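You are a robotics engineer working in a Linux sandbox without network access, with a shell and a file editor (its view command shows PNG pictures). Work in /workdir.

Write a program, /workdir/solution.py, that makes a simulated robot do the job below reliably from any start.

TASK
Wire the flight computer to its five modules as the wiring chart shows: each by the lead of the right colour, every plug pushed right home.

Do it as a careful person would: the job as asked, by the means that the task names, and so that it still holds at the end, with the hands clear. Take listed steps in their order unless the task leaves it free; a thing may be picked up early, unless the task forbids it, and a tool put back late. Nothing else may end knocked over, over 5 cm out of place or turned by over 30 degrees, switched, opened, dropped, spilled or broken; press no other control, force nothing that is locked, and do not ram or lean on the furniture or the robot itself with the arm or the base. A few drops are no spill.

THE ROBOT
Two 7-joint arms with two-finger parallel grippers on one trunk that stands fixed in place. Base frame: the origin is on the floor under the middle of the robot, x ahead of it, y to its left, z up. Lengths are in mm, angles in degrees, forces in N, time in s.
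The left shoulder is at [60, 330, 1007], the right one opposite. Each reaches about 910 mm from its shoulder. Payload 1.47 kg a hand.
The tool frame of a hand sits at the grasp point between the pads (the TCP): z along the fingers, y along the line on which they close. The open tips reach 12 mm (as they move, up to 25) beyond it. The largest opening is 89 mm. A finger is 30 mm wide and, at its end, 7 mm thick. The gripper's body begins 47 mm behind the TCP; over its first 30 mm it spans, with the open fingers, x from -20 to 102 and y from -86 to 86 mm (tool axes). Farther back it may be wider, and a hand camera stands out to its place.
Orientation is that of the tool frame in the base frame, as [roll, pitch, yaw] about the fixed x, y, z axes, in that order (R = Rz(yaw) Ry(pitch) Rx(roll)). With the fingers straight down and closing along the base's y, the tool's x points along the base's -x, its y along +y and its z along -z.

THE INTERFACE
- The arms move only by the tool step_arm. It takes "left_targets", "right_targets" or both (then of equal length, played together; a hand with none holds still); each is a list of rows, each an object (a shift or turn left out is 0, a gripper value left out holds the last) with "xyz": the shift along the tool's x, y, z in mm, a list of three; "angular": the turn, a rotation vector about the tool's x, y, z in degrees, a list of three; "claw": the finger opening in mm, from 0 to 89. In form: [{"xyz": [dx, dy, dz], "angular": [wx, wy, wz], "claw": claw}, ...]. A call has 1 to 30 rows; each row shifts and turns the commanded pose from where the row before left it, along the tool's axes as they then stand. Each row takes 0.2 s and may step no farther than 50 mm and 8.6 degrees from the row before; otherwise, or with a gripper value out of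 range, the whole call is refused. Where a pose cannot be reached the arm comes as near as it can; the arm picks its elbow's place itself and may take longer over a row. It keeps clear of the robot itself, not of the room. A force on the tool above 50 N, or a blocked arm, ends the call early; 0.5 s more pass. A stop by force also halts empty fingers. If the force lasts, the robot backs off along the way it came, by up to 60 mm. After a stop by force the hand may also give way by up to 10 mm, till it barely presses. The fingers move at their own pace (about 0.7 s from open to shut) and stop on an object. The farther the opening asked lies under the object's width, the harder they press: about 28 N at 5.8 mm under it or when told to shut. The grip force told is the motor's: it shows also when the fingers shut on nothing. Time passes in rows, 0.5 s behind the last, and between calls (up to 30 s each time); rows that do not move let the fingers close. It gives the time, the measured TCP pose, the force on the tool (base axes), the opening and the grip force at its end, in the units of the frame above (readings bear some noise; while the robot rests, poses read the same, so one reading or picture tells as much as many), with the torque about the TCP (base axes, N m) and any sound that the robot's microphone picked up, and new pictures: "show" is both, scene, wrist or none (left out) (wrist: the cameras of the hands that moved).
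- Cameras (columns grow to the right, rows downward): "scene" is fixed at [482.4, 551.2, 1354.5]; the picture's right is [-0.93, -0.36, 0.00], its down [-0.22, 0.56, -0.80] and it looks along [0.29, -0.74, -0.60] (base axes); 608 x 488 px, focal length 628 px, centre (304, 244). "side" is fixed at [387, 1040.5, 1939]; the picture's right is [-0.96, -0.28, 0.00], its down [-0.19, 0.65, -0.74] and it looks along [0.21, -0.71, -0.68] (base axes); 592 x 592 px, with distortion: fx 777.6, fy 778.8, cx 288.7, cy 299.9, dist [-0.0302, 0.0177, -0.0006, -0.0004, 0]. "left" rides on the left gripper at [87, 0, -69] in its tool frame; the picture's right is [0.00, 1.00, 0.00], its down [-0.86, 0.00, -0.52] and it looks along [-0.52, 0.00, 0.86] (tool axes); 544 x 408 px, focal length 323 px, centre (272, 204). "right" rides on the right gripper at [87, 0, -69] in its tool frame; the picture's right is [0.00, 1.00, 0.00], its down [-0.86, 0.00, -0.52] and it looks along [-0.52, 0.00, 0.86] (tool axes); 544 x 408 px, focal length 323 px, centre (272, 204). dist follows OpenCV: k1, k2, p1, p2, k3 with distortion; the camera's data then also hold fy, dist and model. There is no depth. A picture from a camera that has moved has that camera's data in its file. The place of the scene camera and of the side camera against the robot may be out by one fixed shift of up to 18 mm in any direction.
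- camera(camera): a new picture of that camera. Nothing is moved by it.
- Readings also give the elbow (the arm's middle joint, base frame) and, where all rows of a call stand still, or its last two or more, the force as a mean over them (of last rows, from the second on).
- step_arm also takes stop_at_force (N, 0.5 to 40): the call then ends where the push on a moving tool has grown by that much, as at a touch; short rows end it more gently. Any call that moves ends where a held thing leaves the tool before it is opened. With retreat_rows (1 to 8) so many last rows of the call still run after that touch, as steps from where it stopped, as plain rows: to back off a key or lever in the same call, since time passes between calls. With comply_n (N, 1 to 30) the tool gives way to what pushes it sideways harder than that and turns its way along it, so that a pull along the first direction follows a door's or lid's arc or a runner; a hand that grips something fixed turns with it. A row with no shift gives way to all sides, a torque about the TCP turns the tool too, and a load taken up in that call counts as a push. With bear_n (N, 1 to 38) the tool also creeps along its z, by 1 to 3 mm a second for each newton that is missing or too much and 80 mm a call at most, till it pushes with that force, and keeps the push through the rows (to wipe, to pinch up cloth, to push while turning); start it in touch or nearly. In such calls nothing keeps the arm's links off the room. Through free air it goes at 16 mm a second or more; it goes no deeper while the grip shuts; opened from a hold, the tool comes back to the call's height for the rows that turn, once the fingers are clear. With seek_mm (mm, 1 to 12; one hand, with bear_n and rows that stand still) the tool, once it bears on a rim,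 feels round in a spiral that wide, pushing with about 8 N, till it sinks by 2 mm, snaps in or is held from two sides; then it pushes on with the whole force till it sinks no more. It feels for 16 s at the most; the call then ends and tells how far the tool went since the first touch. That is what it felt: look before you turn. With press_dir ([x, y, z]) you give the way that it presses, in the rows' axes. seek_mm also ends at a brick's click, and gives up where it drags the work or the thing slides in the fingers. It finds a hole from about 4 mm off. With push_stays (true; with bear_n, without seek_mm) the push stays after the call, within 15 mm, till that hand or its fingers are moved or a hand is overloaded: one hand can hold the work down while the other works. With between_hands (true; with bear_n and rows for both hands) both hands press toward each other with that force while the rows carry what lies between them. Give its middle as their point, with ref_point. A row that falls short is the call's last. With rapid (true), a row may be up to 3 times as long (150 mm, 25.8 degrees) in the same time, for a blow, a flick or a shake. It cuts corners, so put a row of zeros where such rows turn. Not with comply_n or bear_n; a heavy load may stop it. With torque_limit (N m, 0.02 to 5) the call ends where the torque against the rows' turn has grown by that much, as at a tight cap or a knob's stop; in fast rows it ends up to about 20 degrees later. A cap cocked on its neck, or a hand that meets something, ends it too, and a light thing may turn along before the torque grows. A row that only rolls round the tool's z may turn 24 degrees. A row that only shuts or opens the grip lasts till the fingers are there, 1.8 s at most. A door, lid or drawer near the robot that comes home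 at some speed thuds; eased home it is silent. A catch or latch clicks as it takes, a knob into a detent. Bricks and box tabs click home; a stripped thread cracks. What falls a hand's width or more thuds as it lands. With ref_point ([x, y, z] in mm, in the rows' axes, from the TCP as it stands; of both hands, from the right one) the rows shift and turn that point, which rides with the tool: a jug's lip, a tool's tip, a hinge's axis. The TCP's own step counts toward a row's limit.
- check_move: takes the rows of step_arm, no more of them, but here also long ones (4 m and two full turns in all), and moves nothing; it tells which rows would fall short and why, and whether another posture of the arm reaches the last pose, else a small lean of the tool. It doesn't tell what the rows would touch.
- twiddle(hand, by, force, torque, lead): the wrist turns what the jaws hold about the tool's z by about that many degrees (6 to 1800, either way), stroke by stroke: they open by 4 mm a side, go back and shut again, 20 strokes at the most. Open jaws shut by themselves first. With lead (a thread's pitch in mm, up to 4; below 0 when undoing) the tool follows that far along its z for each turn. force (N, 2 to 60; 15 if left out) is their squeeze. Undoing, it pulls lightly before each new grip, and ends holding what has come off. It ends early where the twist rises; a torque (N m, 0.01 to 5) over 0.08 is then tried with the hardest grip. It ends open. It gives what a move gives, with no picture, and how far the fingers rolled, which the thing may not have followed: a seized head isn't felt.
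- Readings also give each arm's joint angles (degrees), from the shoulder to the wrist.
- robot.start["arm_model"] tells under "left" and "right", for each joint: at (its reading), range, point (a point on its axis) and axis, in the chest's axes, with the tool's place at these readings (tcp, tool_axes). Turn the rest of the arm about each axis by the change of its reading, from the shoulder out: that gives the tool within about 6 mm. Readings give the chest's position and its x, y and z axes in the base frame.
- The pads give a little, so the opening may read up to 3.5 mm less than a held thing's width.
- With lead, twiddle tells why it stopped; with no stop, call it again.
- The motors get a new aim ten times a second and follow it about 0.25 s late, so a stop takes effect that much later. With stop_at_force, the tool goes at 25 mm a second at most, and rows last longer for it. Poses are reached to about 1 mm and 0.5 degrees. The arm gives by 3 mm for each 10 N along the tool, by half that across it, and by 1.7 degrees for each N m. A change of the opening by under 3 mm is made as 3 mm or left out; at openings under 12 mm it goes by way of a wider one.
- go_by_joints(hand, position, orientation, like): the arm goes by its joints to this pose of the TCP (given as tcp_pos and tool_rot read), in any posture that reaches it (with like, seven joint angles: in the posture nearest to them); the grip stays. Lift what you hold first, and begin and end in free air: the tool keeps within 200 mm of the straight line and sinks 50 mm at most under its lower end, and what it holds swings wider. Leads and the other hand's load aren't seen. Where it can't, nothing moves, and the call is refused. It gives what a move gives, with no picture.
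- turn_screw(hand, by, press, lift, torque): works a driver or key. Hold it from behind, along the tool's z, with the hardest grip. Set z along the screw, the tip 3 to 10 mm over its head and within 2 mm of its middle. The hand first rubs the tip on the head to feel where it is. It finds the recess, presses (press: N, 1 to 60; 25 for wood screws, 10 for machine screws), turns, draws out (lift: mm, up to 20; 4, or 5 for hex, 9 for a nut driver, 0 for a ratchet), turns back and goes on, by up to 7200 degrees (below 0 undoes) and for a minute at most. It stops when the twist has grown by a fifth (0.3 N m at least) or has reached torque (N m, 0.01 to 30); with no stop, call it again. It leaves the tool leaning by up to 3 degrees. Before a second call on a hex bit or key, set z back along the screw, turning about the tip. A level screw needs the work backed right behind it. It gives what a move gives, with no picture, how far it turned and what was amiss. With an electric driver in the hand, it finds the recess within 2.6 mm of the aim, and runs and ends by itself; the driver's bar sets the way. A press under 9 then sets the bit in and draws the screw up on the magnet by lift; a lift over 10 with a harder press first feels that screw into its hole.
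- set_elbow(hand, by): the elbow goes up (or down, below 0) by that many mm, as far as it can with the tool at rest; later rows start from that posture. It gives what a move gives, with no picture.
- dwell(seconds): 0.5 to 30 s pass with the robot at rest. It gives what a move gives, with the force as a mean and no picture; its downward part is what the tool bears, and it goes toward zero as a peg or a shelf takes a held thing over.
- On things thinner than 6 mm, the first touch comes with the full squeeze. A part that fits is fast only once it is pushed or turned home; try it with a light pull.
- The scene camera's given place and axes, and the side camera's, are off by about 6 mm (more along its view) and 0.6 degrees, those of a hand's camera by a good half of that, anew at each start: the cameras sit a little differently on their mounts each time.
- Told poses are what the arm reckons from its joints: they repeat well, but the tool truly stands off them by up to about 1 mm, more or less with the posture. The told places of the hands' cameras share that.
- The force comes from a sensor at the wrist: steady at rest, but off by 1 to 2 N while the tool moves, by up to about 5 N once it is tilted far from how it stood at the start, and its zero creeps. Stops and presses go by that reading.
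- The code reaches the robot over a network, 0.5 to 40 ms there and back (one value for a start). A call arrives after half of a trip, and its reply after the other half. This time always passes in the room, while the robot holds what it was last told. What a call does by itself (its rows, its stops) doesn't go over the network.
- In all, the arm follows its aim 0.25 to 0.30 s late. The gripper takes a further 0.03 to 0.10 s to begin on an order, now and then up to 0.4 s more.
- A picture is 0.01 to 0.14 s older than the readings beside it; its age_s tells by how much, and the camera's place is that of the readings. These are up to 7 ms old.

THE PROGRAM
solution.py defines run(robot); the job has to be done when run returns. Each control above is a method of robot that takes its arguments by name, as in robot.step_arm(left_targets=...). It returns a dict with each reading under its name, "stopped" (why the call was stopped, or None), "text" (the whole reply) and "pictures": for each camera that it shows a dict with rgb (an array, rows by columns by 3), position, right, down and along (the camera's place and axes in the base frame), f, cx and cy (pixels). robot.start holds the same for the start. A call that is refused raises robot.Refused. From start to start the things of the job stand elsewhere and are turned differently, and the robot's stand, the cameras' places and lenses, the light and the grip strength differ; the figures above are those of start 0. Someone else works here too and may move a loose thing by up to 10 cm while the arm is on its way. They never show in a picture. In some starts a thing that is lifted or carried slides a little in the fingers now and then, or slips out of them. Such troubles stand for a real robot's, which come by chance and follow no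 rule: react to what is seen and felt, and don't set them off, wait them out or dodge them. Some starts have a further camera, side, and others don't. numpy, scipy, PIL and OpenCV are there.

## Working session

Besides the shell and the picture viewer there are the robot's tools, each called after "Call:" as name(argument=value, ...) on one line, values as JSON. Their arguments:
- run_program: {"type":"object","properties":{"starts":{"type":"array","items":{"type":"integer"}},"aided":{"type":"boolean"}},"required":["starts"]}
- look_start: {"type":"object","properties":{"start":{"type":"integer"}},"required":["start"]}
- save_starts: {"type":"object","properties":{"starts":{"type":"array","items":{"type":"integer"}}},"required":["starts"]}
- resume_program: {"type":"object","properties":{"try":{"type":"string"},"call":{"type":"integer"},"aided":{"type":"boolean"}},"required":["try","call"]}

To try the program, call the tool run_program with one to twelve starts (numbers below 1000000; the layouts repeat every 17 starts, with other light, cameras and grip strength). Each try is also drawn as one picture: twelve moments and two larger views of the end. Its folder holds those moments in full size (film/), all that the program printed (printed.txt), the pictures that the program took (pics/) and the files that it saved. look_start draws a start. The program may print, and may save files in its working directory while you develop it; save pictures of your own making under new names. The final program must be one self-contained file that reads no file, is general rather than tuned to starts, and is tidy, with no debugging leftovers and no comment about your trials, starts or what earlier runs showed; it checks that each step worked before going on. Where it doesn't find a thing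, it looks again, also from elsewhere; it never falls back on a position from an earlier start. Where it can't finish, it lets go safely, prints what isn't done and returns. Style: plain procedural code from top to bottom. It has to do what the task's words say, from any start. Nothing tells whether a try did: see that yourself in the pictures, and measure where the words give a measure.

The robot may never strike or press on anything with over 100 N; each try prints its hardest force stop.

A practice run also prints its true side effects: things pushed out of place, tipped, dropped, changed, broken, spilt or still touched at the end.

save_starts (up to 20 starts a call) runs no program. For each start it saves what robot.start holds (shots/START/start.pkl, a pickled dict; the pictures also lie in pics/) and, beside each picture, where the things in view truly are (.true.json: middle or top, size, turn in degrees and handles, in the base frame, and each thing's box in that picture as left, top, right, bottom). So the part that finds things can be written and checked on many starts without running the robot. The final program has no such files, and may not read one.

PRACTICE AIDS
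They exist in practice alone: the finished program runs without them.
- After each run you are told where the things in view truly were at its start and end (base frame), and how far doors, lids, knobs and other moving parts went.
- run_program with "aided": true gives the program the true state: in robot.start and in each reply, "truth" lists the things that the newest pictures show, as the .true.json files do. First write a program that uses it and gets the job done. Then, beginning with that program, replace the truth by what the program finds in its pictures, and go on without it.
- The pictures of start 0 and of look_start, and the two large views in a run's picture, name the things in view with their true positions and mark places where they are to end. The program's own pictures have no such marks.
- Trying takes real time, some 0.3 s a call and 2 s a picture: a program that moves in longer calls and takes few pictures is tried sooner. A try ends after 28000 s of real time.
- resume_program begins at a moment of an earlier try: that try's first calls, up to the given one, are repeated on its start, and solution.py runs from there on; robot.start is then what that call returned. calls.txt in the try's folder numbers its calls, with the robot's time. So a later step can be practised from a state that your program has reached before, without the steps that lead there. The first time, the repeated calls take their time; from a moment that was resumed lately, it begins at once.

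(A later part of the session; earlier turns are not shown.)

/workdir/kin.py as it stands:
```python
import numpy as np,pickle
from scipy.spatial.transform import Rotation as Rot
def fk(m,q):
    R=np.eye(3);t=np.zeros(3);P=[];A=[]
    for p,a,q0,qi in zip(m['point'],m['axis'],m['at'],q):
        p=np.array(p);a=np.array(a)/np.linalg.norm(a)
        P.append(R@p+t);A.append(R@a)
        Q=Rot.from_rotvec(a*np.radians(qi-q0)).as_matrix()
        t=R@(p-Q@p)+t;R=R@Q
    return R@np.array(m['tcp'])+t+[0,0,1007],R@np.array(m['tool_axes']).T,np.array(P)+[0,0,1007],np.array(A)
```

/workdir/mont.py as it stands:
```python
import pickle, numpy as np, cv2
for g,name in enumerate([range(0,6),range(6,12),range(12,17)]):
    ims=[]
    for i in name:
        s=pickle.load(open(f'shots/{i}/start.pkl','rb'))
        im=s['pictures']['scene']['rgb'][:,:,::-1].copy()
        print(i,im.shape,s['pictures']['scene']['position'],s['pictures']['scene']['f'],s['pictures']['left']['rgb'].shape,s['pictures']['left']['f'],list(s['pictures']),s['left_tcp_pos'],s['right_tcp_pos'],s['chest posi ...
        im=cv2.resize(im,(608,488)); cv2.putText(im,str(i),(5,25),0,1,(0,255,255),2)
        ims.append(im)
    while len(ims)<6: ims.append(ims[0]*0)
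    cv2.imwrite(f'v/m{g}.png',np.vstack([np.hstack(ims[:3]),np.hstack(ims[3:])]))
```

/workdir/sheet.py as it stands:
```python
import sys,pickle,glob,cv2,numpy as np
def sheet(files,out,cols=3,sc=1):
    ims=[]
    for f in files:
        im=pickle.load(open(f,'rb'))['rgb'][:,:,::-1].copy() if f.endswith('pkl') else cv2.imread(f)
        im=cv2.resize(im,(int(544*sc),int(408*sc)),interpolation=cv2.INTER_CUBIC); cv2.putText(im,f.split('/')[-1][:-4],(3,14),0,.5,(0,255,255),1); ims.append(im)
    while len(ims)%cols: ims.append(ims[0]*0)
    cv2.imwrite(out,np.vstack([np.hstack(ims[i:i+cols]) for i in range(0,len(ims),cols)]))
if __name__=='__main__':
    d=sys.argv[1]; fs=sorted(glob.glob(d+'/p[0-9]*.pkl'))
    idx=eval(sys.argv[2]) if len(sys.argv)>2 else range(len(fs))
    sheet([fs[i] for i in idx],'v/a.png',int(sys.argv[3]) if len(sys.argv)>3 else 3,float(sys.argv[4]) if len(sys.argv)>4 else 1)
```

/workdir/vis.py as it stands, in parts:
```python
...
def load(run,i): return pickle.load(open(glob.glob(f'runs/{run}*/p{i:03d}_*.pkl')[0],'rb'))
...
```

View /workdir/v/a.png

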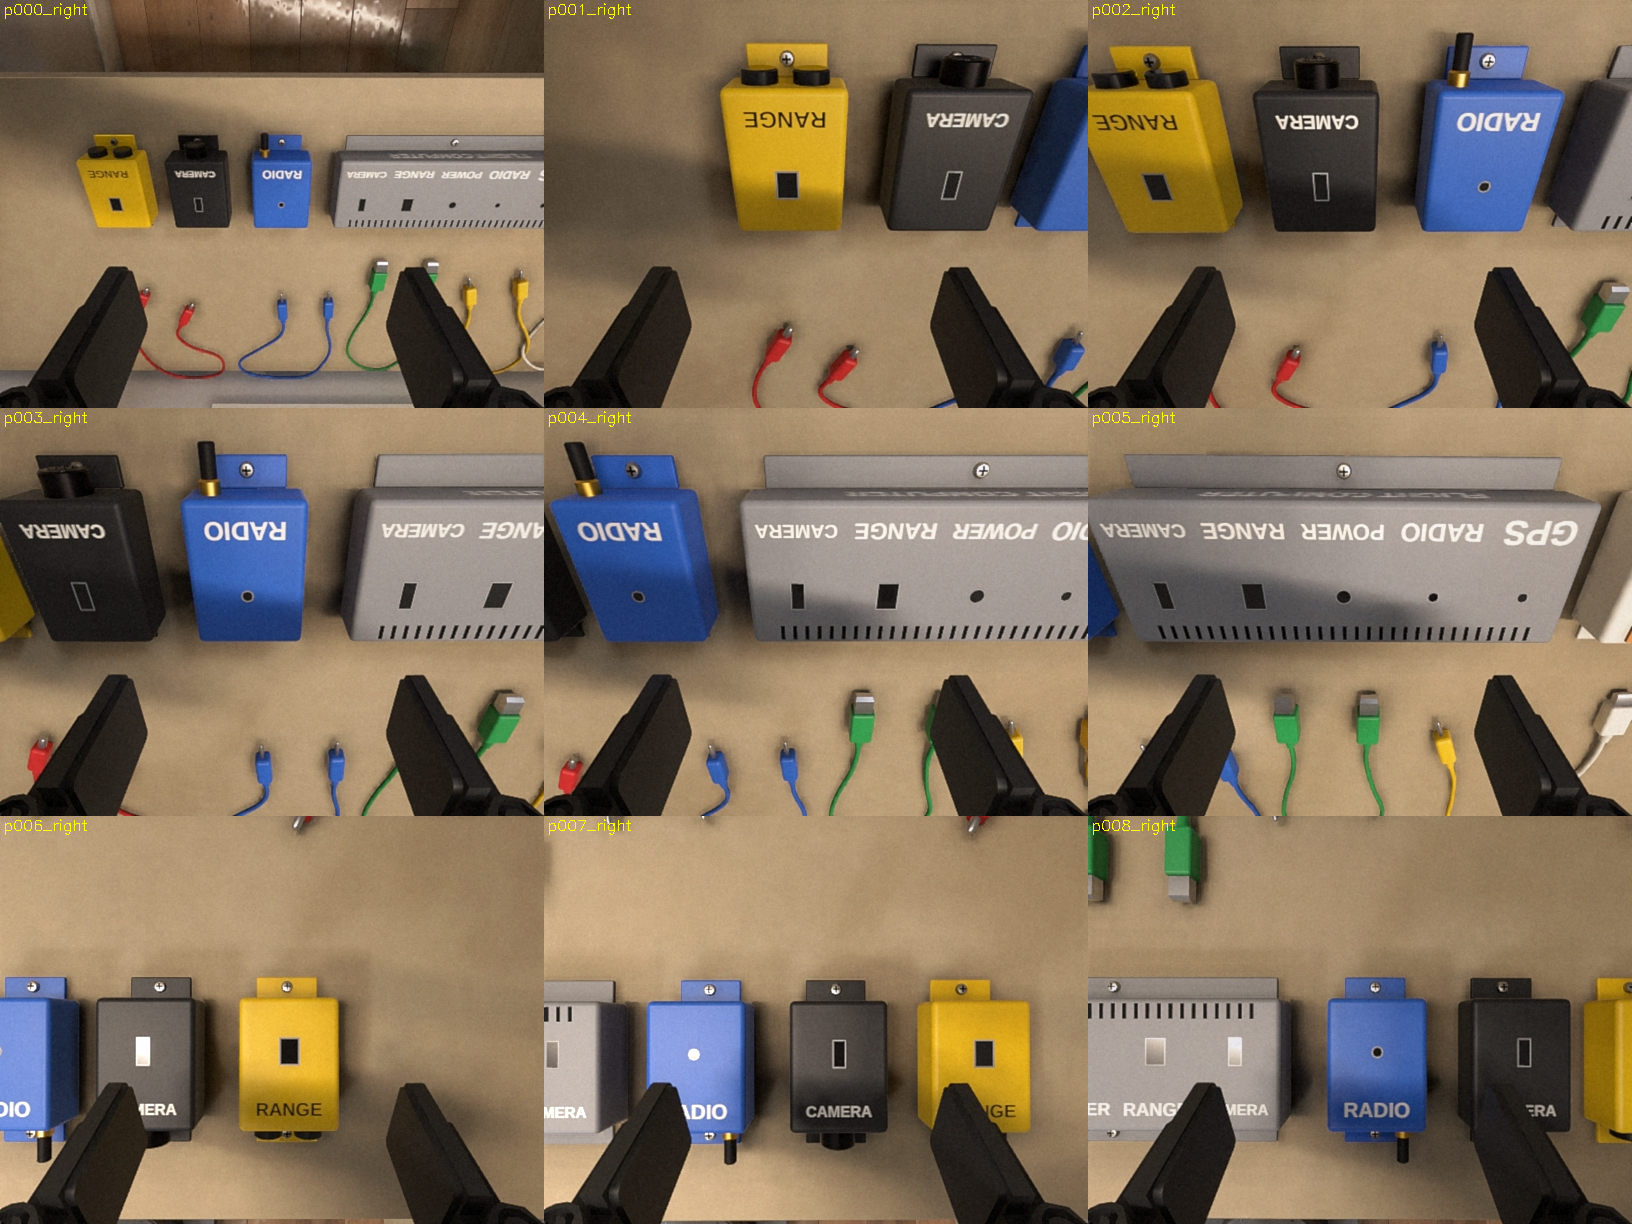

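```bash
cd /workdir && python3 -c "
import pickle,numpy as np
for i in range(0,37):
    s=pickle.load(open(f'shots/{i}/start.pkl','rb'))
    print(i,np.round(s['left_tcp_pos']),np.round(s['left_tool_rot']),np.round(s['left_joint angles']).astype(int),np.round(s['right_tcp_pos']),np.round(s['right_tool_rot']),np.round(s['right_joint angles']).astype(int),s['pictures']['left']['f'],s['pictures']['right']['f'],s['pictures']['left']['rgb'].shape[:2],s['chest position'])
" | head -22; cat e5.py; python3 sheet.py runs/007_start0 "range(0,9)" 3 1
```

```text
0 [440. 144. 998.] [180.  -0. 180.] [  40  -10  -13  122   -2   68 -152] [ 374. -272. 1094.] [-180.    0. -180.] [  73  -46  -39  122  -27   95 -139] 323.0 323.0 (408, 544) [-0.2, -0.0, 1007.0]
1 [ 444.  674. 1034.] [-180.   -0.  180.] [-28   8 -15  97   2  76 137] [ 436. -155. 1027.] [ 180.    0. -180.] [  83  -20  -50  120  -16   75 -141] 323.0 323.0 (408, 544) [-0.0, 0.1, 1006.9]
2 [481. 231. 998.] [-180.    0. -180.] [  92  -28  -68  120  -26   73 -145] [ 412. -211. 1026.] [-180.    0. -180.] [  79  -34  -48  126  -25   79 -138] 323.0 323.0 (408, 544) [0.1, -0.1, 1007.1]
3 [449. 108. 993.] [-180.   -0. -180.] [  27   -5    3  118    0   67 -150] [ 467. -272.  987.] [ 180.    0. -180.] [  76  -26  -60  125  -24   70 -152] 323.0 323.0 (408, 544) [-0.2, -0.1, 1007.1]
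4 [ 455.   84. 1041.] [ 180.    0. -180.] [  29   -3    3  108    0   75 -148] [ 243. -560. 1063.] [ 180.    0. -180.] [-54 -36   2 133   1  83 127] 323.0 323.0 (408, 544) [0.0, 0.0, 1007.0]
5 [444. 132. 999.] [ 180.    0. -180.] [  51   -9  -23  121   -4   68 -150] [ 530. -307. 1031.] [ 180.    0. -180.] [ -82   30  101  107  -30   81 -154] 323.0 323.0 (408, 544) [-0.0, 0.0, 1006.9]
6 [ 447.  121. 1059.] [-180.    0. -180.] [  41   -8  -12  110   -2   77 -150] [ 382. -261. 1087.] [ 180.    0. -180.] [  74  -44  -40  122  -27   93 -139] 323.0 323.0 (408, 544) [-0.1, -0.1, 1006.9]
7 [504. 594. 989.] [ 180.    0. -180.] [ -1   9 -32 104   5  69 145] [ 508. -428. 1013.] [-180.    0. -180.] [-25  -4  12 113   1  70 167] 323.0 323.0 (408, 544) [-0.1, -0.1, 1007.0]
8 [ 440.  141. 1034.] [180.  -0. 180.] [  40  -11  -13  117   -2   74 -152] [ 394. -242. 1077.] [-180.    0. -180.] [  76  -40  -42  122  -26   90 -139] 323.0 323.0 (408, 544) [-0.1, 0.1, 1006.9]
9 [ 372.  121. 1078.] [-180.    0. -180.] [  61  -22  -22  119   -8   82 -138] [ 466. -286.  989.] [-180.    0. -180.] [  76  -28  -60  126  -26   72 -152] 323.0 323.0 (408, 544) [0.1, -0.1, 1007.1]
10 [ 485.  112. 1007.] [-180.    0. -180.] [  20    0    8  110    0   70 -153] [ 376. -268. 1065.] [ 180.    0. -180.] [  72  -46  -41  127  -28   91 -139] 323.0 323.0 (408, 544) [0.0, -0.0, 1006.9]
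11 [ 453.   97. 1052.] [-180.    0.  180.] [  28   -4    3  108    0   76 -150] [ 410. -214. 1050.] [-180.    0.  180.] [  79  -35  -46  123  -24   83 -138] 323.0 323.0 (408, 544) [-0.0, -0.1, 1007.1]
12 [ 377.  105. 1076.] [-180.    0.  180.] [  44  -18   -7  117   -2   81 -143] [ 497. -420. 1005.] [-180.    0. -180.] [-55  -8  41 117   5  69 164] 323.0 323.0 (408, 544) [0.0, -0.0, 1006.9]
13 [ 446.  123. 1060.] [ 180.    0. -180.] [  41   -8  -12  110   -2   78 -150] [ 463. -351. 1012.] [-180.    0.  180.] [  70  -33  -60  123  -29   78 -158] 323.0 323.0 (408, 544) [-0.1, 0.0, 1007.1]
14 [ 460.   51. 1021.] [ 180.    0. -180.] [  29    2    6  106    0   72 -145] [ 419. -331. 1032.] [180.   0. 180.] [-60 -37  46 128  26  81 155] 323.0 323.0 (408, 544) [-0.1, -0.1, 1007.0]
15 [ 441.  142. 1067.] [ 180.    0. -180.] [  48  -11  -20  112   -4   79 -150] [ 427. -275. 1082.] [-180.    0.  180.] [  88  -46  -52  116  -35   96 -137] 323.0 323.0 (408, 544) [0.1, -0.0, 1007.0]
16 [ 448.  117. 1044.] [-180.    0. -180.] [  41   -7  -12  112   -2   75 -150] [ 384. -259. 1094.] [-180.    0.  180.] [  75  -43  -40  121  -26   94 -139] 323.0 323.0 (408, 544) [-0.1, -0.1, 1007.0]
17 [ 447.  119. 1024.] [ 180.    0. -180.] [  41   -7  -12  115   -2   72 -150] [ 400. -233. 1038.] [-180.    0. -180.] [  76  -39  -45  127  -27   83 -138] 323.0 323.0 (408, 544) [-0.1, 0.1, 1007.1]
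18 [ 440.  143. 1015.] [ 180.    0. -180.] [  40  -11  -13  120   -2   70 -152] [ 424. -185. 1047.] [180.   0. 180.] [  83  -29  -49  120  -22   80 -139] 323.0 323.0 (408, 544) [0.1, 0.0, 1006.8]
19 [ 424.  186. 1025.] [ 180.    0. -180.] [  39  -18  -15  124   -5   72 -154] [ 423. -188. 1037.] [-180.    0. -180.] [  81  -29  -48  122  -22   79 -139] 323.0 323.0 (408, 544) [-0.1, 0.0, 1006.9]
20 [ 456.   76. 1038.] [-180.    0.  180.] [  29   -2    4  107    0   75 -148] [ 398. -236. 1037.] [-180.    0.  180.] [  76  -39  -45  128  -27   83 -138] 323.0 323.0 (408, 544) [0.1, -0.1, 1007.0]
21 [ 390.  556. 1082.] [-180.    0. -180.] [-38 -15   3 114   1  82 145] [ 415. -277. 1083.] [-180.    0.  180.] [  87  -48  -50  118  -35   96 -136] 323.0 323.0 (408, 544) [0.0, 0.1, 1007.0]
def goj(robot,h,p,R,near=False):
    q0=np.array(S[h+'_joint angles'])
    qs,c=postures(h,p,R)
    if near: qs=qs[np.argsort(c+.3*np.abs(qs-q0).sum(1))]
    print('   want',np.round(qs[0]).astype(int).tolist())
    joints(robot,h,p,R,qs[0].tolist())
def grip(F,P,s,th,dep,side=1):
    # P columns: approach w, closing, tail t ; finger centre at s behind front face; th lean toward tail
    w,c,t=P.T; z=w*np.cos(np.radians(th))-t*np.sin(np.radians(th)); x=side*(t*np.cos(np.radians(th))+w*np.sin(np.radians(th)))
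    return F+s*t-z*dep,np.column_stack([x,np.cross(z,x),z])
def fr(w,t): w=np.array(w,float);t=np.array(t,float); return np.column_stack([w,np.cross(t,w),t])
def run(robot):
    begin(robot); load_arms(S['arm_model'],np.array(S['chest position']))
    goj(robot,'right',[450,-400,1000],FWD)
    t=turn(Z,4)@X; F=np.array([690,100,745.])-t*14.5
    p,R=grip(F,fr(-Z,t),-6,0,21)
    goj(robot,'left',p+Z*60,R); claw(robot,'left',30); snap(robot,'left')
    move(robot,'left',p,R); claw(robot,'left',0); snap(robot,'left')
    move(robot,'left',p+Z*100,R)
    F=np.array([620,-60,900.]); Q=turn(Y,-45)
    P=fr(-Y,Q@X); p,R=grip(F,P,-6,0,21)
    goj(robot,'left',p,R,True); snap(robot,'left'); snap(robot,'scene')
    P2=fr(Q@-Z,Q@X); p,R=grip(F,P2,28,20,14)
    goj(robot,'right',p-R[:,2]*60,R); claw(robot,'right',26); snap(robot,'right')
    r=robot.check_move(right_targets=[{'xyz':[0,0,60]}]); print(r['text'])
    move(robot,'right',p,R); snap(robot,'right'); snap(robot,'left'); snap(robot,'scene')
    claw(robot,'right',0); claw(robot,'left',30)
    pl,Rl=CMD['left']; move(robot,'left',pl-Rl[:,2]*100,Rl); snap(robot,'right'); snap(robot,'left')
    F=np.array([583,-164,769+25.]); p,R=grip(F,fr(X,Z),28,20,14)
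    goj(robot,'right',p+Z*40,R,True)
    move(robot,'right',p,R); snap(robot,'right'); snap(robot,'scene'); print(plugs('white'))
```

View /workdir/v/a.png

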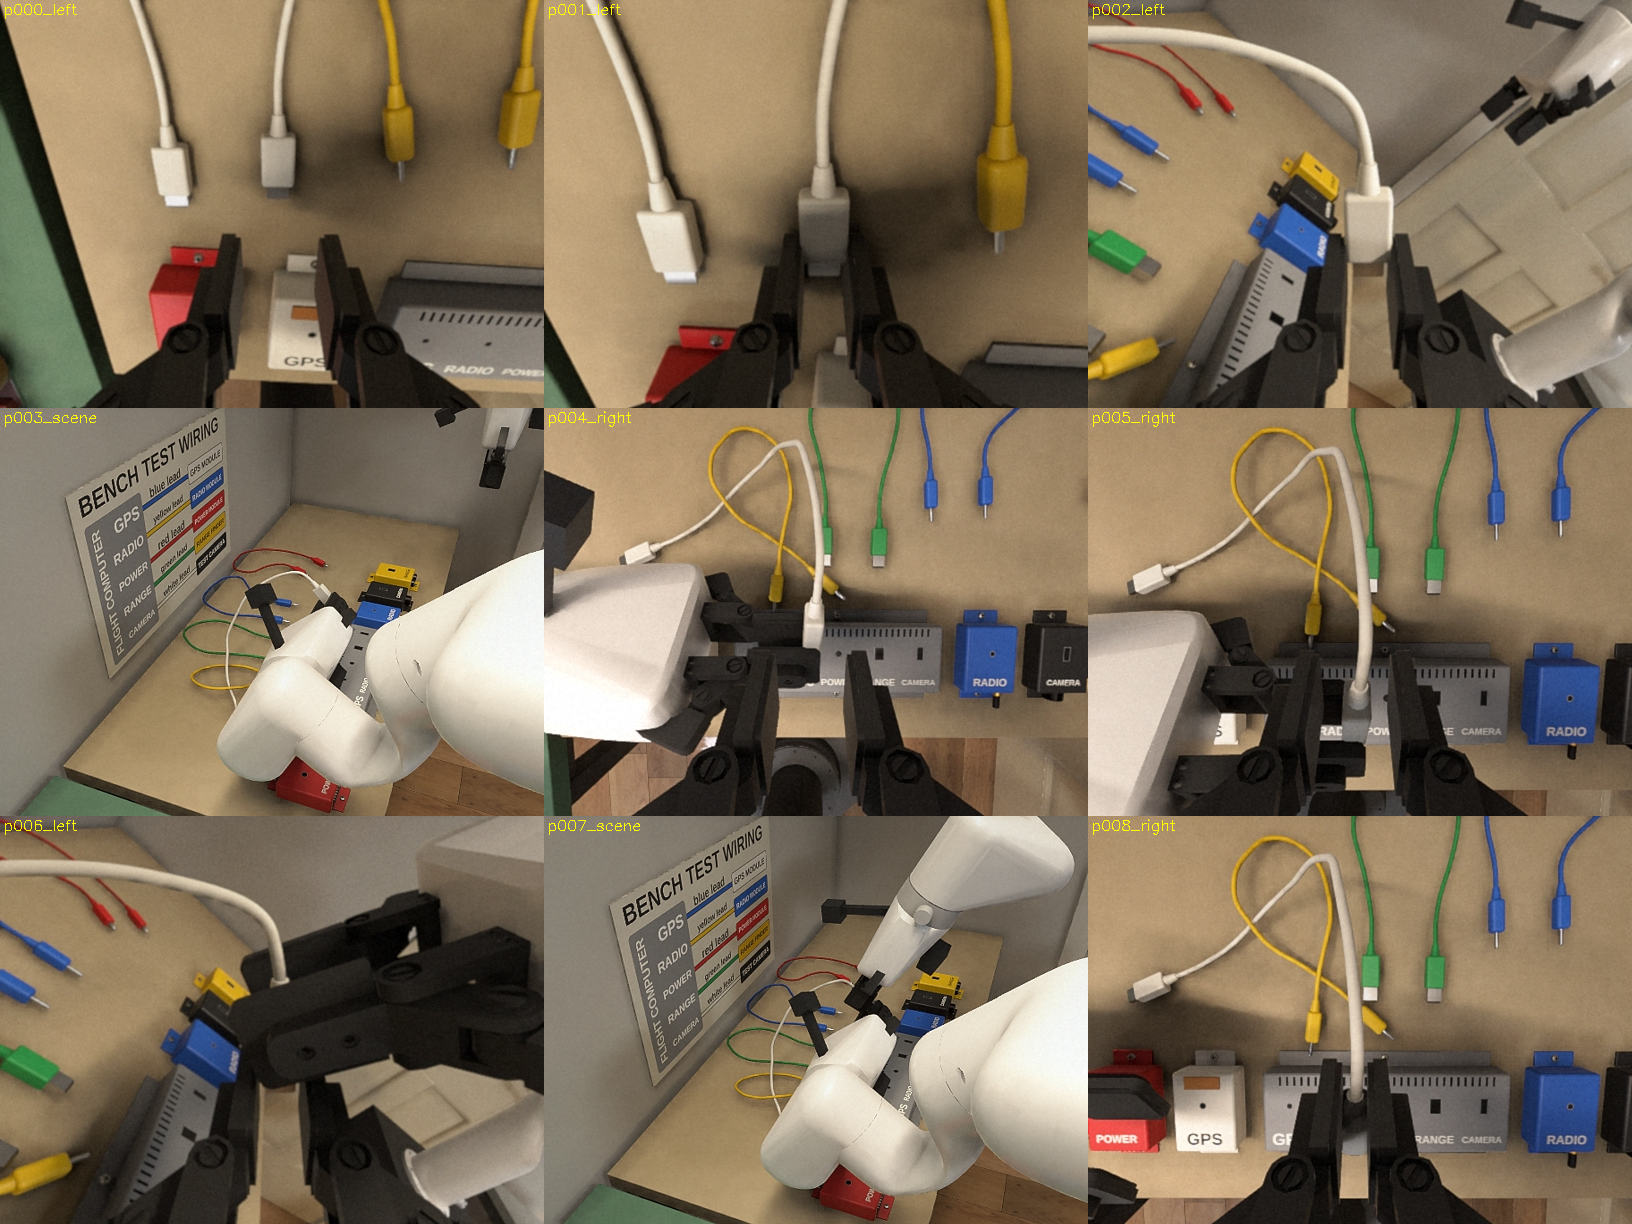

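```bash
cd /workdir && python3 -c "
import glob,cv2,numpy as np,json
fs=[f'shots/{i}/pics/000_scene.png' for i in (1,7,2,16)]+[f for i in (1,7,2,16,18,24) for f in glob.glob(f'shots/{i}/pics/000_side.png')]
ims=[cv2.resize(cv2.imread(f),(500,420)) for f in fs][:8]
print(fs)
while len(ims)<8: ims.append(ims[0]*0)
cv2.imwrite('v/a.png',np.vstack([np.hstack(ims[:4]),np.hstack(ims[4:8])]))
for i in (0,1,2,7,16,18,24):
  s=set()
  for f in glob.glob(f'shots/{i}/pics/*.true.json'):
    for t in json.load(open(f))['things']:
      if 'plug' not in t['name'] and 'lead' not in t['name']: s.add(str({k:v for k,v in t.items() if k!='box'}))
  print(i,s)
"; cut -c1-150 runs/007_start0/calls.txt
```

```text
['shots/1/pics/000_scene.png', 'shots/7/pics/000_scene.png', 'shots/2/pics/000_scene.png', 'shots/16/pics/000_scene.png', 'shots/1/pics/000_side.png', 'shots/7/pics/000_side.png', 'shots/2/pics/000_side.png', 'shots/16/pics/000_side.png', 'shots/18/pics/000_side.png', 'shots/24/pics/000_side.png']
0 {"{'name': 'red tape gun', 'centre': [464.0, 349.0, 769.0], 'size': [307.0, 125.0, 58.0], 'yaw': 2.0, 'tilt': 0, 'foot_top_z': [740.0, 798.0], 'handles': [[371.0, 328.0, 769.0]]}"}
1 {"{'name': 'brown carton back wall', 'centre': [415.0, 735.0, 751.0], 'moves': 'turns', 'axis': [-1.0, 0.0, 0.0], 'pivot': [415.0, 625.0, 749.0], 'now': 178.0, 'shut_open': [90.0, 0.0]}"}
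2 {"{'name': 'red tape gun', 'centre': [464.0, 449.0, 769.0], 'size': [307.0, 125.0, 58.0], 'yaw': 2.0, 'tilt': 0, 'foot_top_z': [740.0, 798.0], 'handles': [[371.0, 428.0, 769.0]]}"}
7 {"{'name': 'brown carton back top flap', 'centre': [499.0, 585.0, 751.0], 'handles': [[529.0, 585.0, 751.0]], 'moves': 'turns', 'axis': [0.0, 1.0, 0.0], 'pivot': [461.0, 585.0, 751.0], 'now': 0.0, 'shut_open': [90.0, 0.0]}"}
16 {"{'name': 'red tape gun', 'centre': [464.0, 299.0, 769.0], 'size': [307.0, 125.0, 58.0], 'yaw': 2.0, 'tilt': 0, 'foot_top_z': [740.0, 798.0], 'handles': [[371.0, 278.0, 769.0]]}"}
18 {"{'name': 'red tape gun', 'centre': [464.0, 449.0, 769.0], 'size': [307.0, 125.0, 58.0], 'yaw': 2.0, 'tilt': 0, 'foot_top_z': [740.0, 798.0], 'handles': [[371.0, 428.0, 769.0]]}"}
24 {"{'name': 'red tape gun', 'centre': [464.0, 299.0, 769.0], 'size': [307.0, 125.0, 58.0], 'yaw': 2.0, 'tilt': 0, 'foot_top_z': [740.0, 798.0], 'handles': [[371.0, 278.0, 769.0]]}"}
1 3.3 s go_by_joints
2 7.5 s go_by_joints
3 8.7 s step_arm
4 8.7 s camera
5 9.6 s step_arm
6 10.8 s step_arm
7 10.8 s camera
8 12.1 s step_arm
9 15.8 s go_by_joints
10 15.8 s camera
11 15.9 s camera
12 17.6 s go_by_joints
13 19.0 s step_arm
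14 19.0 s camera
15 19.1 s check_move
16 20.1 s step_arm
17 20.2 s camera
18 20.2 s camera
19 20.2 s camera
20 21.2 s step_arm
21 22.1 s step_arm
22 23.4 s step_arm
23 23.4 s camera
24 23.5 s camera
```

View /workdir/v/a.png

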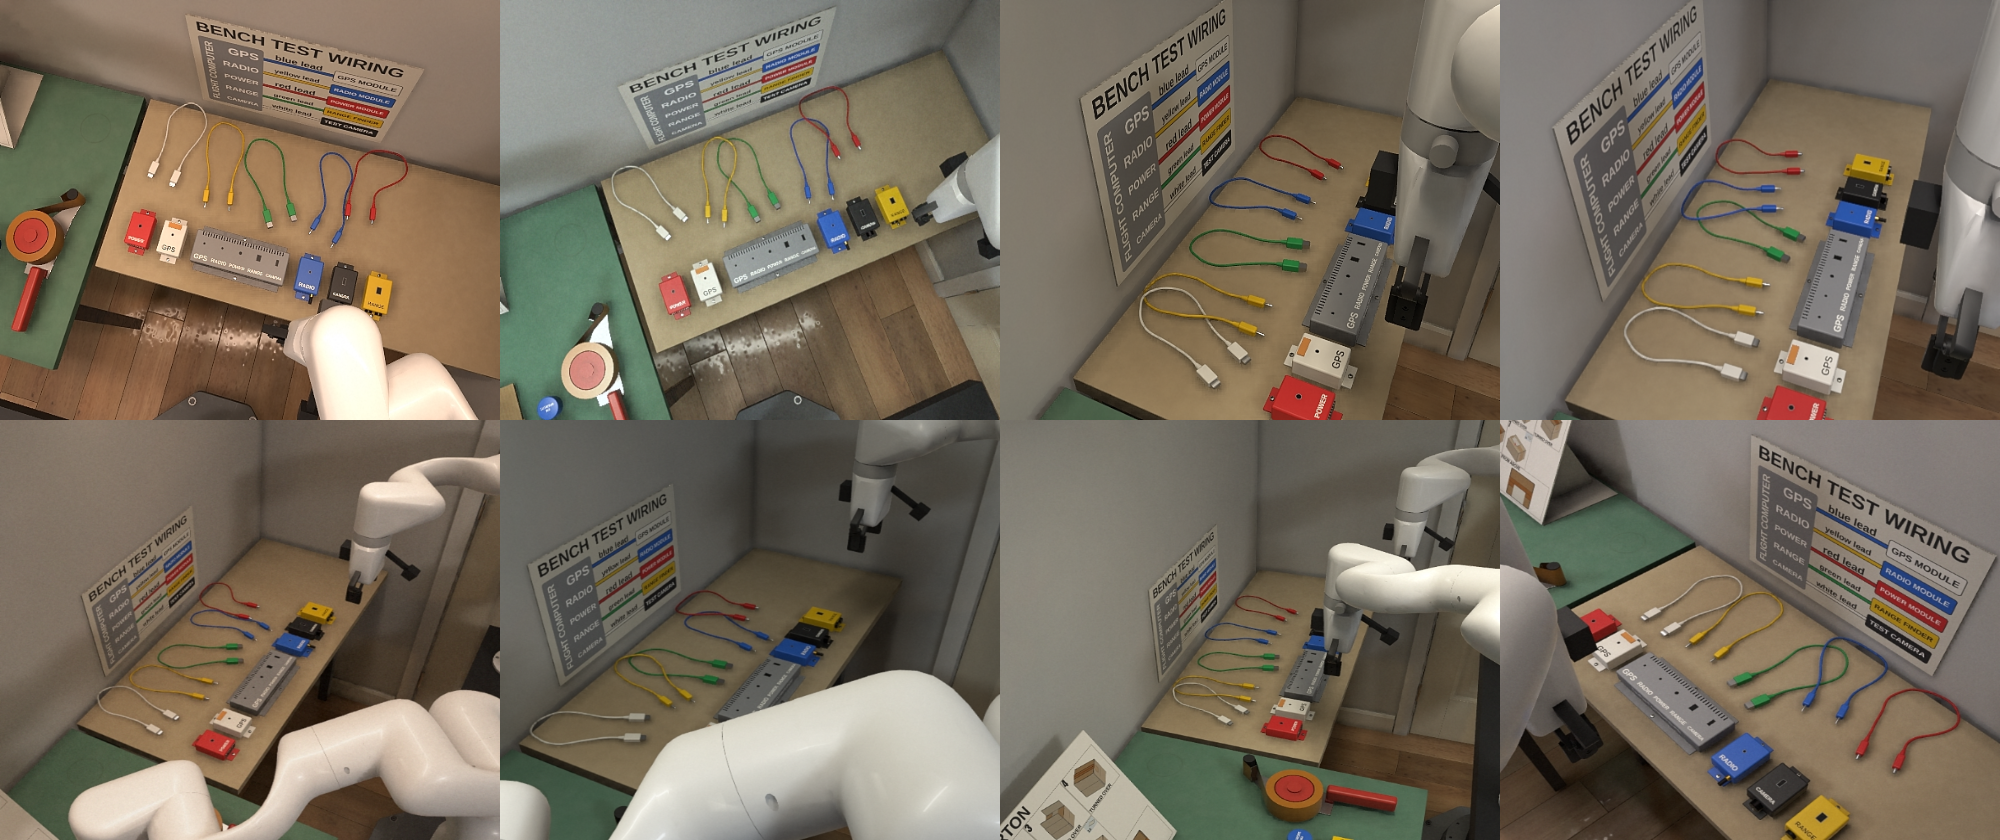

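```bash
cd /workdir && mkdir -p old src && mv e?.py lib0.py lib1.py ik1.py h5.py kin.py mont.py old/ && cat > src/a_base.py <<'EOF'
"""Wire the flight computer to its five modules as the chart on the wall shows.

Lengths are in mm, angles in degrees. A pose is a point and a 3 x 3 matrix whose
columns are the axes. A plug's pose is the middle of its body's front face, with
the axes: thin side, wide side, towards the cord.
"""
import itertools

import cv2
import numpy as np
from scipy import ndimage
from scipy.spatial.transform import Rotation

X, Y, Z = np.eye(3)
HANDS = ("left", "right")
OTHER = {"left": "right", "right": "left"}
SIDE = {"left": 1, "right": -1}
UPRIGHT = np.diag([1.0, -1.0, -1.0])    # fingers down, camera on the far side
CAMERA = np.array([87.0, 0.0, -69.0])   # the hand camera in the tool frame
CAMERA_TILT = 31.0
FINGER_END = 24.5                       # how far the shut fingers reach beyond the TCP

NOW = {}        # the newest readings
ARMS = {}       # the arms' geometry
BENCH = {}      # what has been measured of the bench


# ---------------------------------------------------------------- geometry

def unit(v):
    v = np.asarray(v, float)
    return v / np.linalg.norm(v, axis=-1, keepdims=True)


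def turn(axis, degrees):
    return Rotation.from_rotvec(unit(axis) * np.radians(degrees)).as_matrix()


def angle_between(R0, R1):
    return np.degrees(Rotation.from_matrix(R0.T @ R1).magnitude())


def frame(x, z):
    """Axes with this z, and with x as near to the given one as can be."""
    z = unit(z)
    y = unit(np.cross(z, x))
    return np.column_stack([np.cross(y, z), y, z])

EOF
cat > src/b_arm.py <<'EOF'

# ---------------------------------------------------------------- the arms

# Balls that cover a hand from its knuckles to its flange: x, y, z in the tool frame, radius.
HAND_BALLS = np.array([
    [0, -30, -35, 18], [0, 30, -35, 18], [0, -45, -75, 28], [0, 45, -75, 28],
    [0, -35, -110, 32], [0, 35, -110, 32], [0, 0, -160, 42], [-42, -15, -108, 24],
    [-42, 15, -108, 24], [103, 0, -84, 24], [65, 0, -125, 14]], float)
SEEDS = np.array([[0, 25, 0, 100, q5, q6, q7] for q5, q6 in ((0, 60), (0, -60), (-100, 70), (100, 70))
                  for q7 in (-120, 0, 120)], float)


def load_arms(start):
    chest = np.array(start["chest position"], float)
    for hand in HANDS:
        model = start["arm_model"][hand]
        u, _, vt = np.linalg.svd(np.array(model["tool_axes"], float).T)
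        ARMS[hand] = {"at": np.array(model["at"], float), "range": np.array(model["range"], float),
                      "axis": unit(model["axis"]), "point": np.array(model["point"], float) + chest,
                      "tcp": np.array(model["tcp"], float) + chest, "axes": u @ vt}


def forward(hand, q):
    """Tool poses, joint points and joint axes for rows of joint angles."""
    arm, q = ARMS[hand], np.atleast_2d(q)
    R, shift = np.tile(np.eye(3), (len(q), 1, 1)), np.zeros((len(q), 3))
    points, axes = np.empty((2, len(q), 7, 3))
    for j, (point, axis) in enumerate(zip(arm["point"], arm["axis"])):
        points[:, j], axes[:, j] = R @ point + shift, R @ axis
        K, a = np.cross(np.eye(3), axis), np.radians(q[:, j] - arm["at"][j])[:, None, None]
        R = R @ (np.eye(3) + np.sin(a) * K + (1 - np.cos(a)) * (K @ K))
        shift = points[:, j] - R @ point
    return R @ arm["tcp"] + shift, R @ arm["axes"], points, axes


def inverse(hand, p, R, q, steps=36, stiffness=1.0):
    """Joint angles near the rows of q that reach the pose, and which of them do."""
    low, high = ARMS[hand]["range"].T
    q = rest = np.array(np.atleast_2d(q), float)
    for step in range(steps):
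        tcp, axes, points, joint_axes = forward(hand, q)
        twist = Rotation.from_matrix(R @ axes.transpose(0, 2, 1)).as_rotvec()
        error = np.hstack([(p - tcp) / 250, twist * stiffness])
        Jt = np.concatenate([np.cross(joint_axes, tcp[:, None] - points) / 250, joint_axes * stiffness], 2)
        J, settling = Jt.transpose(0, 2, 1), step >= steps - 8
        Ji = Jt @ np.linalg.inv(J @ Jt + (1e-4 if settling else 1e-2) * np.eye(6))
        change = (Ji @ error[..., None])[..., 0]
        if not settling:
            pull = np.radians(0.2 * (rest - q) + np.maximum(low + 35 - q, 0) - np.maximum(q - high + 35, 0))
            change += pull - (Ji @ J @ pull[..., None])[..., 0]
        change /= np.maximum(1, 2 * np.abs(change).max(1))[:, None]
        q = np.clip(q + np.degrees(change), low + 2, high - 2)
    return q, np.linalg.norm(error, axis=1) < 0.004


def balls(hand, q):
    """Middles and radii of balls that cover the hand, the wrist and the forearm."""
    tcp, R, points, _ = forward(hand, q)
    on_hand = tcp[:, None] + HAND_BALLS[:, :3] @ R.transpose(0, 2, 1)
    elbow, wrist, flange = points[:, 3], points[:, 5], tcp - 225 * R[:, :, 2]
    on_arm = np.stack([flange, wrist, (elbow + 2 * wrist) / 3, (2 * elbow + wrist) / 3, elbow], 1)
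    return np.concatenate([on_hand, on_arm], 1), np.r_[HAND_BALLS[:, 3], 50, 58, 55, 60, 65]


def room_gap(hand, q):
    """The least distance from the arm to the bench, the modules and the room round them."""
    middles, radii = balls(hand, q)
    if "top" not in BENCH:
        return np.full(len(middles), 100.0)
    x, y, z = middles.transpose(2, 0, 1)
    beside_row = np.maximum(np.abs(x - BENCH["row_x"] + 15) - 45, 0)
    beside_bench = np.maximum(BENCH["row_y"][1] + 70 - y, 0)
    gaps = [z - BENCH["table"], np.hypot(beside_row, np.maximum(z - BENCH["top"], 0)), BENCH["wall"] - x,
            y - BENCH["row_y"][0] + 250, np.hypot(beside_bench, np.maximum(z - BENCH["table"] - 70, 0))]
    return (np.min(gaps, 0) - radii).min(1)


def arm_gap(hand, q, other_q):
    """The least distance between this arm at each row of q and the other arm."""
    (mine, radii), (others, _) = balls(hand, q), balls(OTHER[hand], other_q)
    return (np.linalg.norm(mine[:, :, None] - others[:, None], axis=3) - radii[:, None] - radii).min((1, 2))


def postures(hand, poses, since=None):
    """For each pose the easiest joint angles and what they cost; the cost is infinite out of reach."""
    since = joints(hand) if since is None else since
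    seeds = np.vstack([SEEDS, since])
    p, R = (np.repeat(np.array(part, float), len(seeds), 0) for part in zip(*poses))
    q, reached = inverse(hand, p, R, np.tile(seeds, (len(poses), 1)))
    low, high = ARMS[hand]["range"].T
    gap = room_gap(hand, q)
    cost = (np.maximum(35 - np.minimum(q - low, high - q), 0).sum(1) + 0.15 * np.abs(q[:, 2])
            + np.maximum(30 - np.abs(q[:, 5]), 0) + np.maximum(55 - q[:, 3], 0) + np.maximum(15 - gap, 0)
            + 0.08 * np.abs(q - since).sum(1))
    cost = np.where(reached & (gap > 2), cost, np.inf).reshape(len(poses), -1)
    best = np.arange(len(poses)), cost.argmin(1)
    return q.reshape(len(poses), -1, 7)[best], cost[best]


# ---------------------------------------------------------------- moving

class Trouble(Exception):
    """A step did not work out."""


def call(robot, control, **arguments):
    reply = getattr(robot, control)(**arguments)
    NOW.update({key: value for key, value in reply.items() if key != "pictures"})
    return reply


def pose(hand):
    return (np.array(NOW[hand + "_tcp_pos"], float),
            Rotation.from_euler("xyz", NOW[hand + "_tool_rot"], degrees=True).as_matrix())


def joints(hand):
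    return np.array(NOW[hand + "_joint angles"], float)


def opening(hand):
    return NOW[hand + "_opening"]


def force(hand):
    return np.array(NOW[hand + "_contact_force"], float)


def step(robot, hand, rows, **options):
    return call(robot, "step_arm", **{hand + "_targets": rows}, **options)


def set_claw(robot, hand, width):
    step(robot, hand, [{"claw": float(width)}])


def slide(robot, hand, p, R=None, pace=25, claw=None, **options):
    """Move the tool along a straight line, by at most pace mm a row."""
    p0, R0 = pose(hand)
    twist = np.zeros(3) if R is None else Rotation.from_matrix(R0.T @ R).as_rotvec()
    count = int(np.clip(np.ceil(max(np.linalg.norm(p - p0) / pace, np.degrees(np.linalg.norm(twist)) / 6)), 1, 30))
    rows = []
    for i in range(count):
        axes = R0 @ Rotation.from_rotvec(twist * i / count).as_matrix()
        rows.append({"xyz": (axes.T @ (p - p0) / count).tolist(), "angular": np.degrees(twist / count).tolist()})
    if claw is not None:
        rows[0]["claw"] = float(claw)
    return step(robot, hand, rows, **options)


def settle(robot, hand, p, R, pace=25):
    """Move straight to a pose in free air and correct until it is met closely."""
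    for _ in range(3):
        if slide(robot, hand, p, R, pace)["stopped"]:
            raise Trouble(f"the {hand} hand was stopped: {NOW['stopped']}")
        if np.linalg.norm(pose(hand)[0] - p) < 0.7 and angle_between(pose(hand)[1], R) < 0.6:
            return
    if np.linalg.norm(pose(hand)[0] - p) > 3 or angle_between(pose(hand)[1], R) > 3:
        raise Trouble(f"the {hand} hand fell short of its aim")


def route(hand, goal, stray):
    """Joint angles to pass through so that the TCP keeps near a straight line or an arch over it."""
    start = joints(hand)
    p0, p1 = forward(hand, [start, goal])[0]
    floor = min(10, *room_gap(hand, [start, goal])) - 1
    best, best_cost = None, np.inf
    for rise, legs in itertools.product((0, 50, 110), (1, 2, 3, 5)):
        share = np.linspace(0, 1, legs + 1)[:, None]
        line = p0 + share * (p1 - p0) + np.sin(np.pi * share) * rise * Z
        way = start + share * (goal - start)
        if legs > 1:
            way[1:-1] = inverse(hand, line[1:-1], forward(hand, way[1:-1])[1], way[1:-1], 8, 0.3)[0]
        path, wanted = (np.concatenate(np.linspace(v[:-1], v[1:], 8, axis=1)) for v in (way, line))
        strayed = np.linalg.norm(forward(hand, path)[0] - wanted, axis=1).max()
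        cost = (legs + rise / 40 + max(strayed - stray, 0) / 4 + max(floor - room_gap(hand, path).min(), 0) * 5
                + max(10 - arm_gap(hand, path, joints(OTHER[hand])).min(), 0) / 10)
        if cost < best_cost:
            best, best_cost = way[1:], cost
        if best_cost < 2:
            break
    return best


def travel(robot, hand, p, R, like=None, stray=40):
    """Go by the joints to a pose in free air, in the posture nearest to like or else the easiest."""
    if like is None:
        q, cost = postures(hand, [(p, R)])
        reached = np.isfinite(cost)
    else:
        q, reached = inverse(hand, p, R, like, 14)
    if not reached[0]:
        raise Trouble(f"the {hand} hand cannot reach {np.round(p)}")
    way = route(hand, q[0], stray)
    points, axes = forward(hand, way)[:2]
    points[-1], axes[-1] = p, R
    for point, tool, angles in zip(points, axes, way):
        try:
            call(robot, "go_by_joints", hand=hand, position=point.tolist(), like=angles.tolist(),
                 orientation=Rotation.from_matrix(tool).as_euler("xyz", degrees=True).tolist())
        except robot.Refused as refusal:
            raise Trouble(f"the {hand} hand found no way: {refusal}") from None
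        if NOW["stopped"]:
            raise Trouble(f"the {hand} hand was stopped: {NOW['stopped']}")


def viewpoint(eye, pitch, yaw=0.0):
    """The tool pose that puts the camera at eye, looking pitch degrees ahead of straight down."""
    R = turn(Z, yaw) @ turn(Y, -pitch - CAMERA_TILT) @ UPRIGHT
    return np.asarray(eye, float) - R @ CAMERA, R

EOF
cat > src/x_survey.py <<'EOF'
import pickle
N=[0]
def snap(robot,c,tag=''):
    pic=call(robot,'camera',camera=c)['pictures'][c]
    pic['S']={k:v for k,v in NOW.items() if k not in('text','arm_model')}
    pickle.dump(pic,open(f'p{N[0]:03d}_{c}{tag}.pkl','wb')); N[0]+=1
    return pic
def run(robot):
    NOW.update(robot.start); load_arms(robot.start)
    order=sorted(HANDS,key=lambda h:abs(pose(h)[0][1]))
    for h in order:
        p,R=viewpoint([690,-100+SIDE[h]*230,1130],0)
        travel(robot,h,p,R,like=[0,25,0,100,0,40,0],stray=80); snap(robot,h,'_top')
        print(h,NOW['time'],np.round(joints(h)))
    for h in HANDS:
        travel(robot,h,*viewpoint([770,-100+SIDE[h]*230,1050],-31)); snap(robot,h,'_top2')
    travel(robot,'left',np.array([430,380,1000.]),UPRIGHT)
    travel(robot,'right',*viewpoint([640,-100,1060],65)); snap(robot,'right','_chart'); print(NOW['time'],np.round(joints('right')))
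    for y in (-60,-170,-280,-390):
        travel(robot,'right',*viewpoint([670,y,920],-31)); snap(robot,'right','_sock')
    travel(robot,'right',np.array([430,-380,1000.]),UPRIGHT)
    for y in (-60,50,160):
        travel(robot,'left',*viewpoint([670,y,920],-31)); snap(robot,'left','_sock')
    print(NOW['time'])
EOF
cat src/a_base.py src/b_arm.py src/x_survey.py > solution.py
cat > t1.py <<'EOF'
import pickle,time
exec(open('solution.py').read())
s=pickle.load(open('shots/5/start.pkl','rb')); NOW.update(s); load_arms(s)
for h in HANDS:
    p,R=viewpoint([690,-100+SIDE[h]*230,1130],0)
    t=time.time(); q,c=postures(h,[(p,R)]); print(q.round(),c,time.time()-t)
    q,ok=inverse(h,p,R,[0,25,0,100,0,40,0],14); print(q.round(),ok)
    t=time.time(); print(route(h,q[0],80).round(),time.time()-t)
    q,c=postures(h,[viewpoint([770,-100+SIDE[h]*230,1050],-31),viewpoint([640,-100,1060],65),viewpoint([670,-60,920],-31)],q[0]); print(q.round(),c)
EOF
python3 t1.py
```

```text
[[ 29.   9.  -9. 108. -16.  35.  32.]] [24.80553905] 0.012643575668334961
[[ 17.   9.   5. 107. -20.  36.  34.]] [ True]
[[ 17.   9.   5. 107. -20.  36.  34.]] 0.0016932487487792969
[[  17.   40.    2.   58.   -1.   82.   18.]
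 [  33.   46.   14.   85. -135.   66.  139.]
 [  34.   43.    4.   75.   -3.   63.   38.]] [13.3927407  28.91545283 11.07651188]
[[ -6.   2.   7. 117.  -0.  30.   0.]] [36.59863488] 0.012028694152832031
[[  0.   2.   0. 117.   0.  30.  -0.]] [ True]
[[-47.  12.  53.  98. -10.  71. -85.]
 [  0.   2.   0. 117.   0.  30.  -0.]] 0.03767895698547363
[[ -0.  31.   0.  72.   0.  77.   0.]
 [ 54.  56. -31. 105.  39. -62.   6.]
 [ 28.  30.  -1.  96.   1.  54.  27.]] [ 9.69810513 29.94118314 10.51781445]
```

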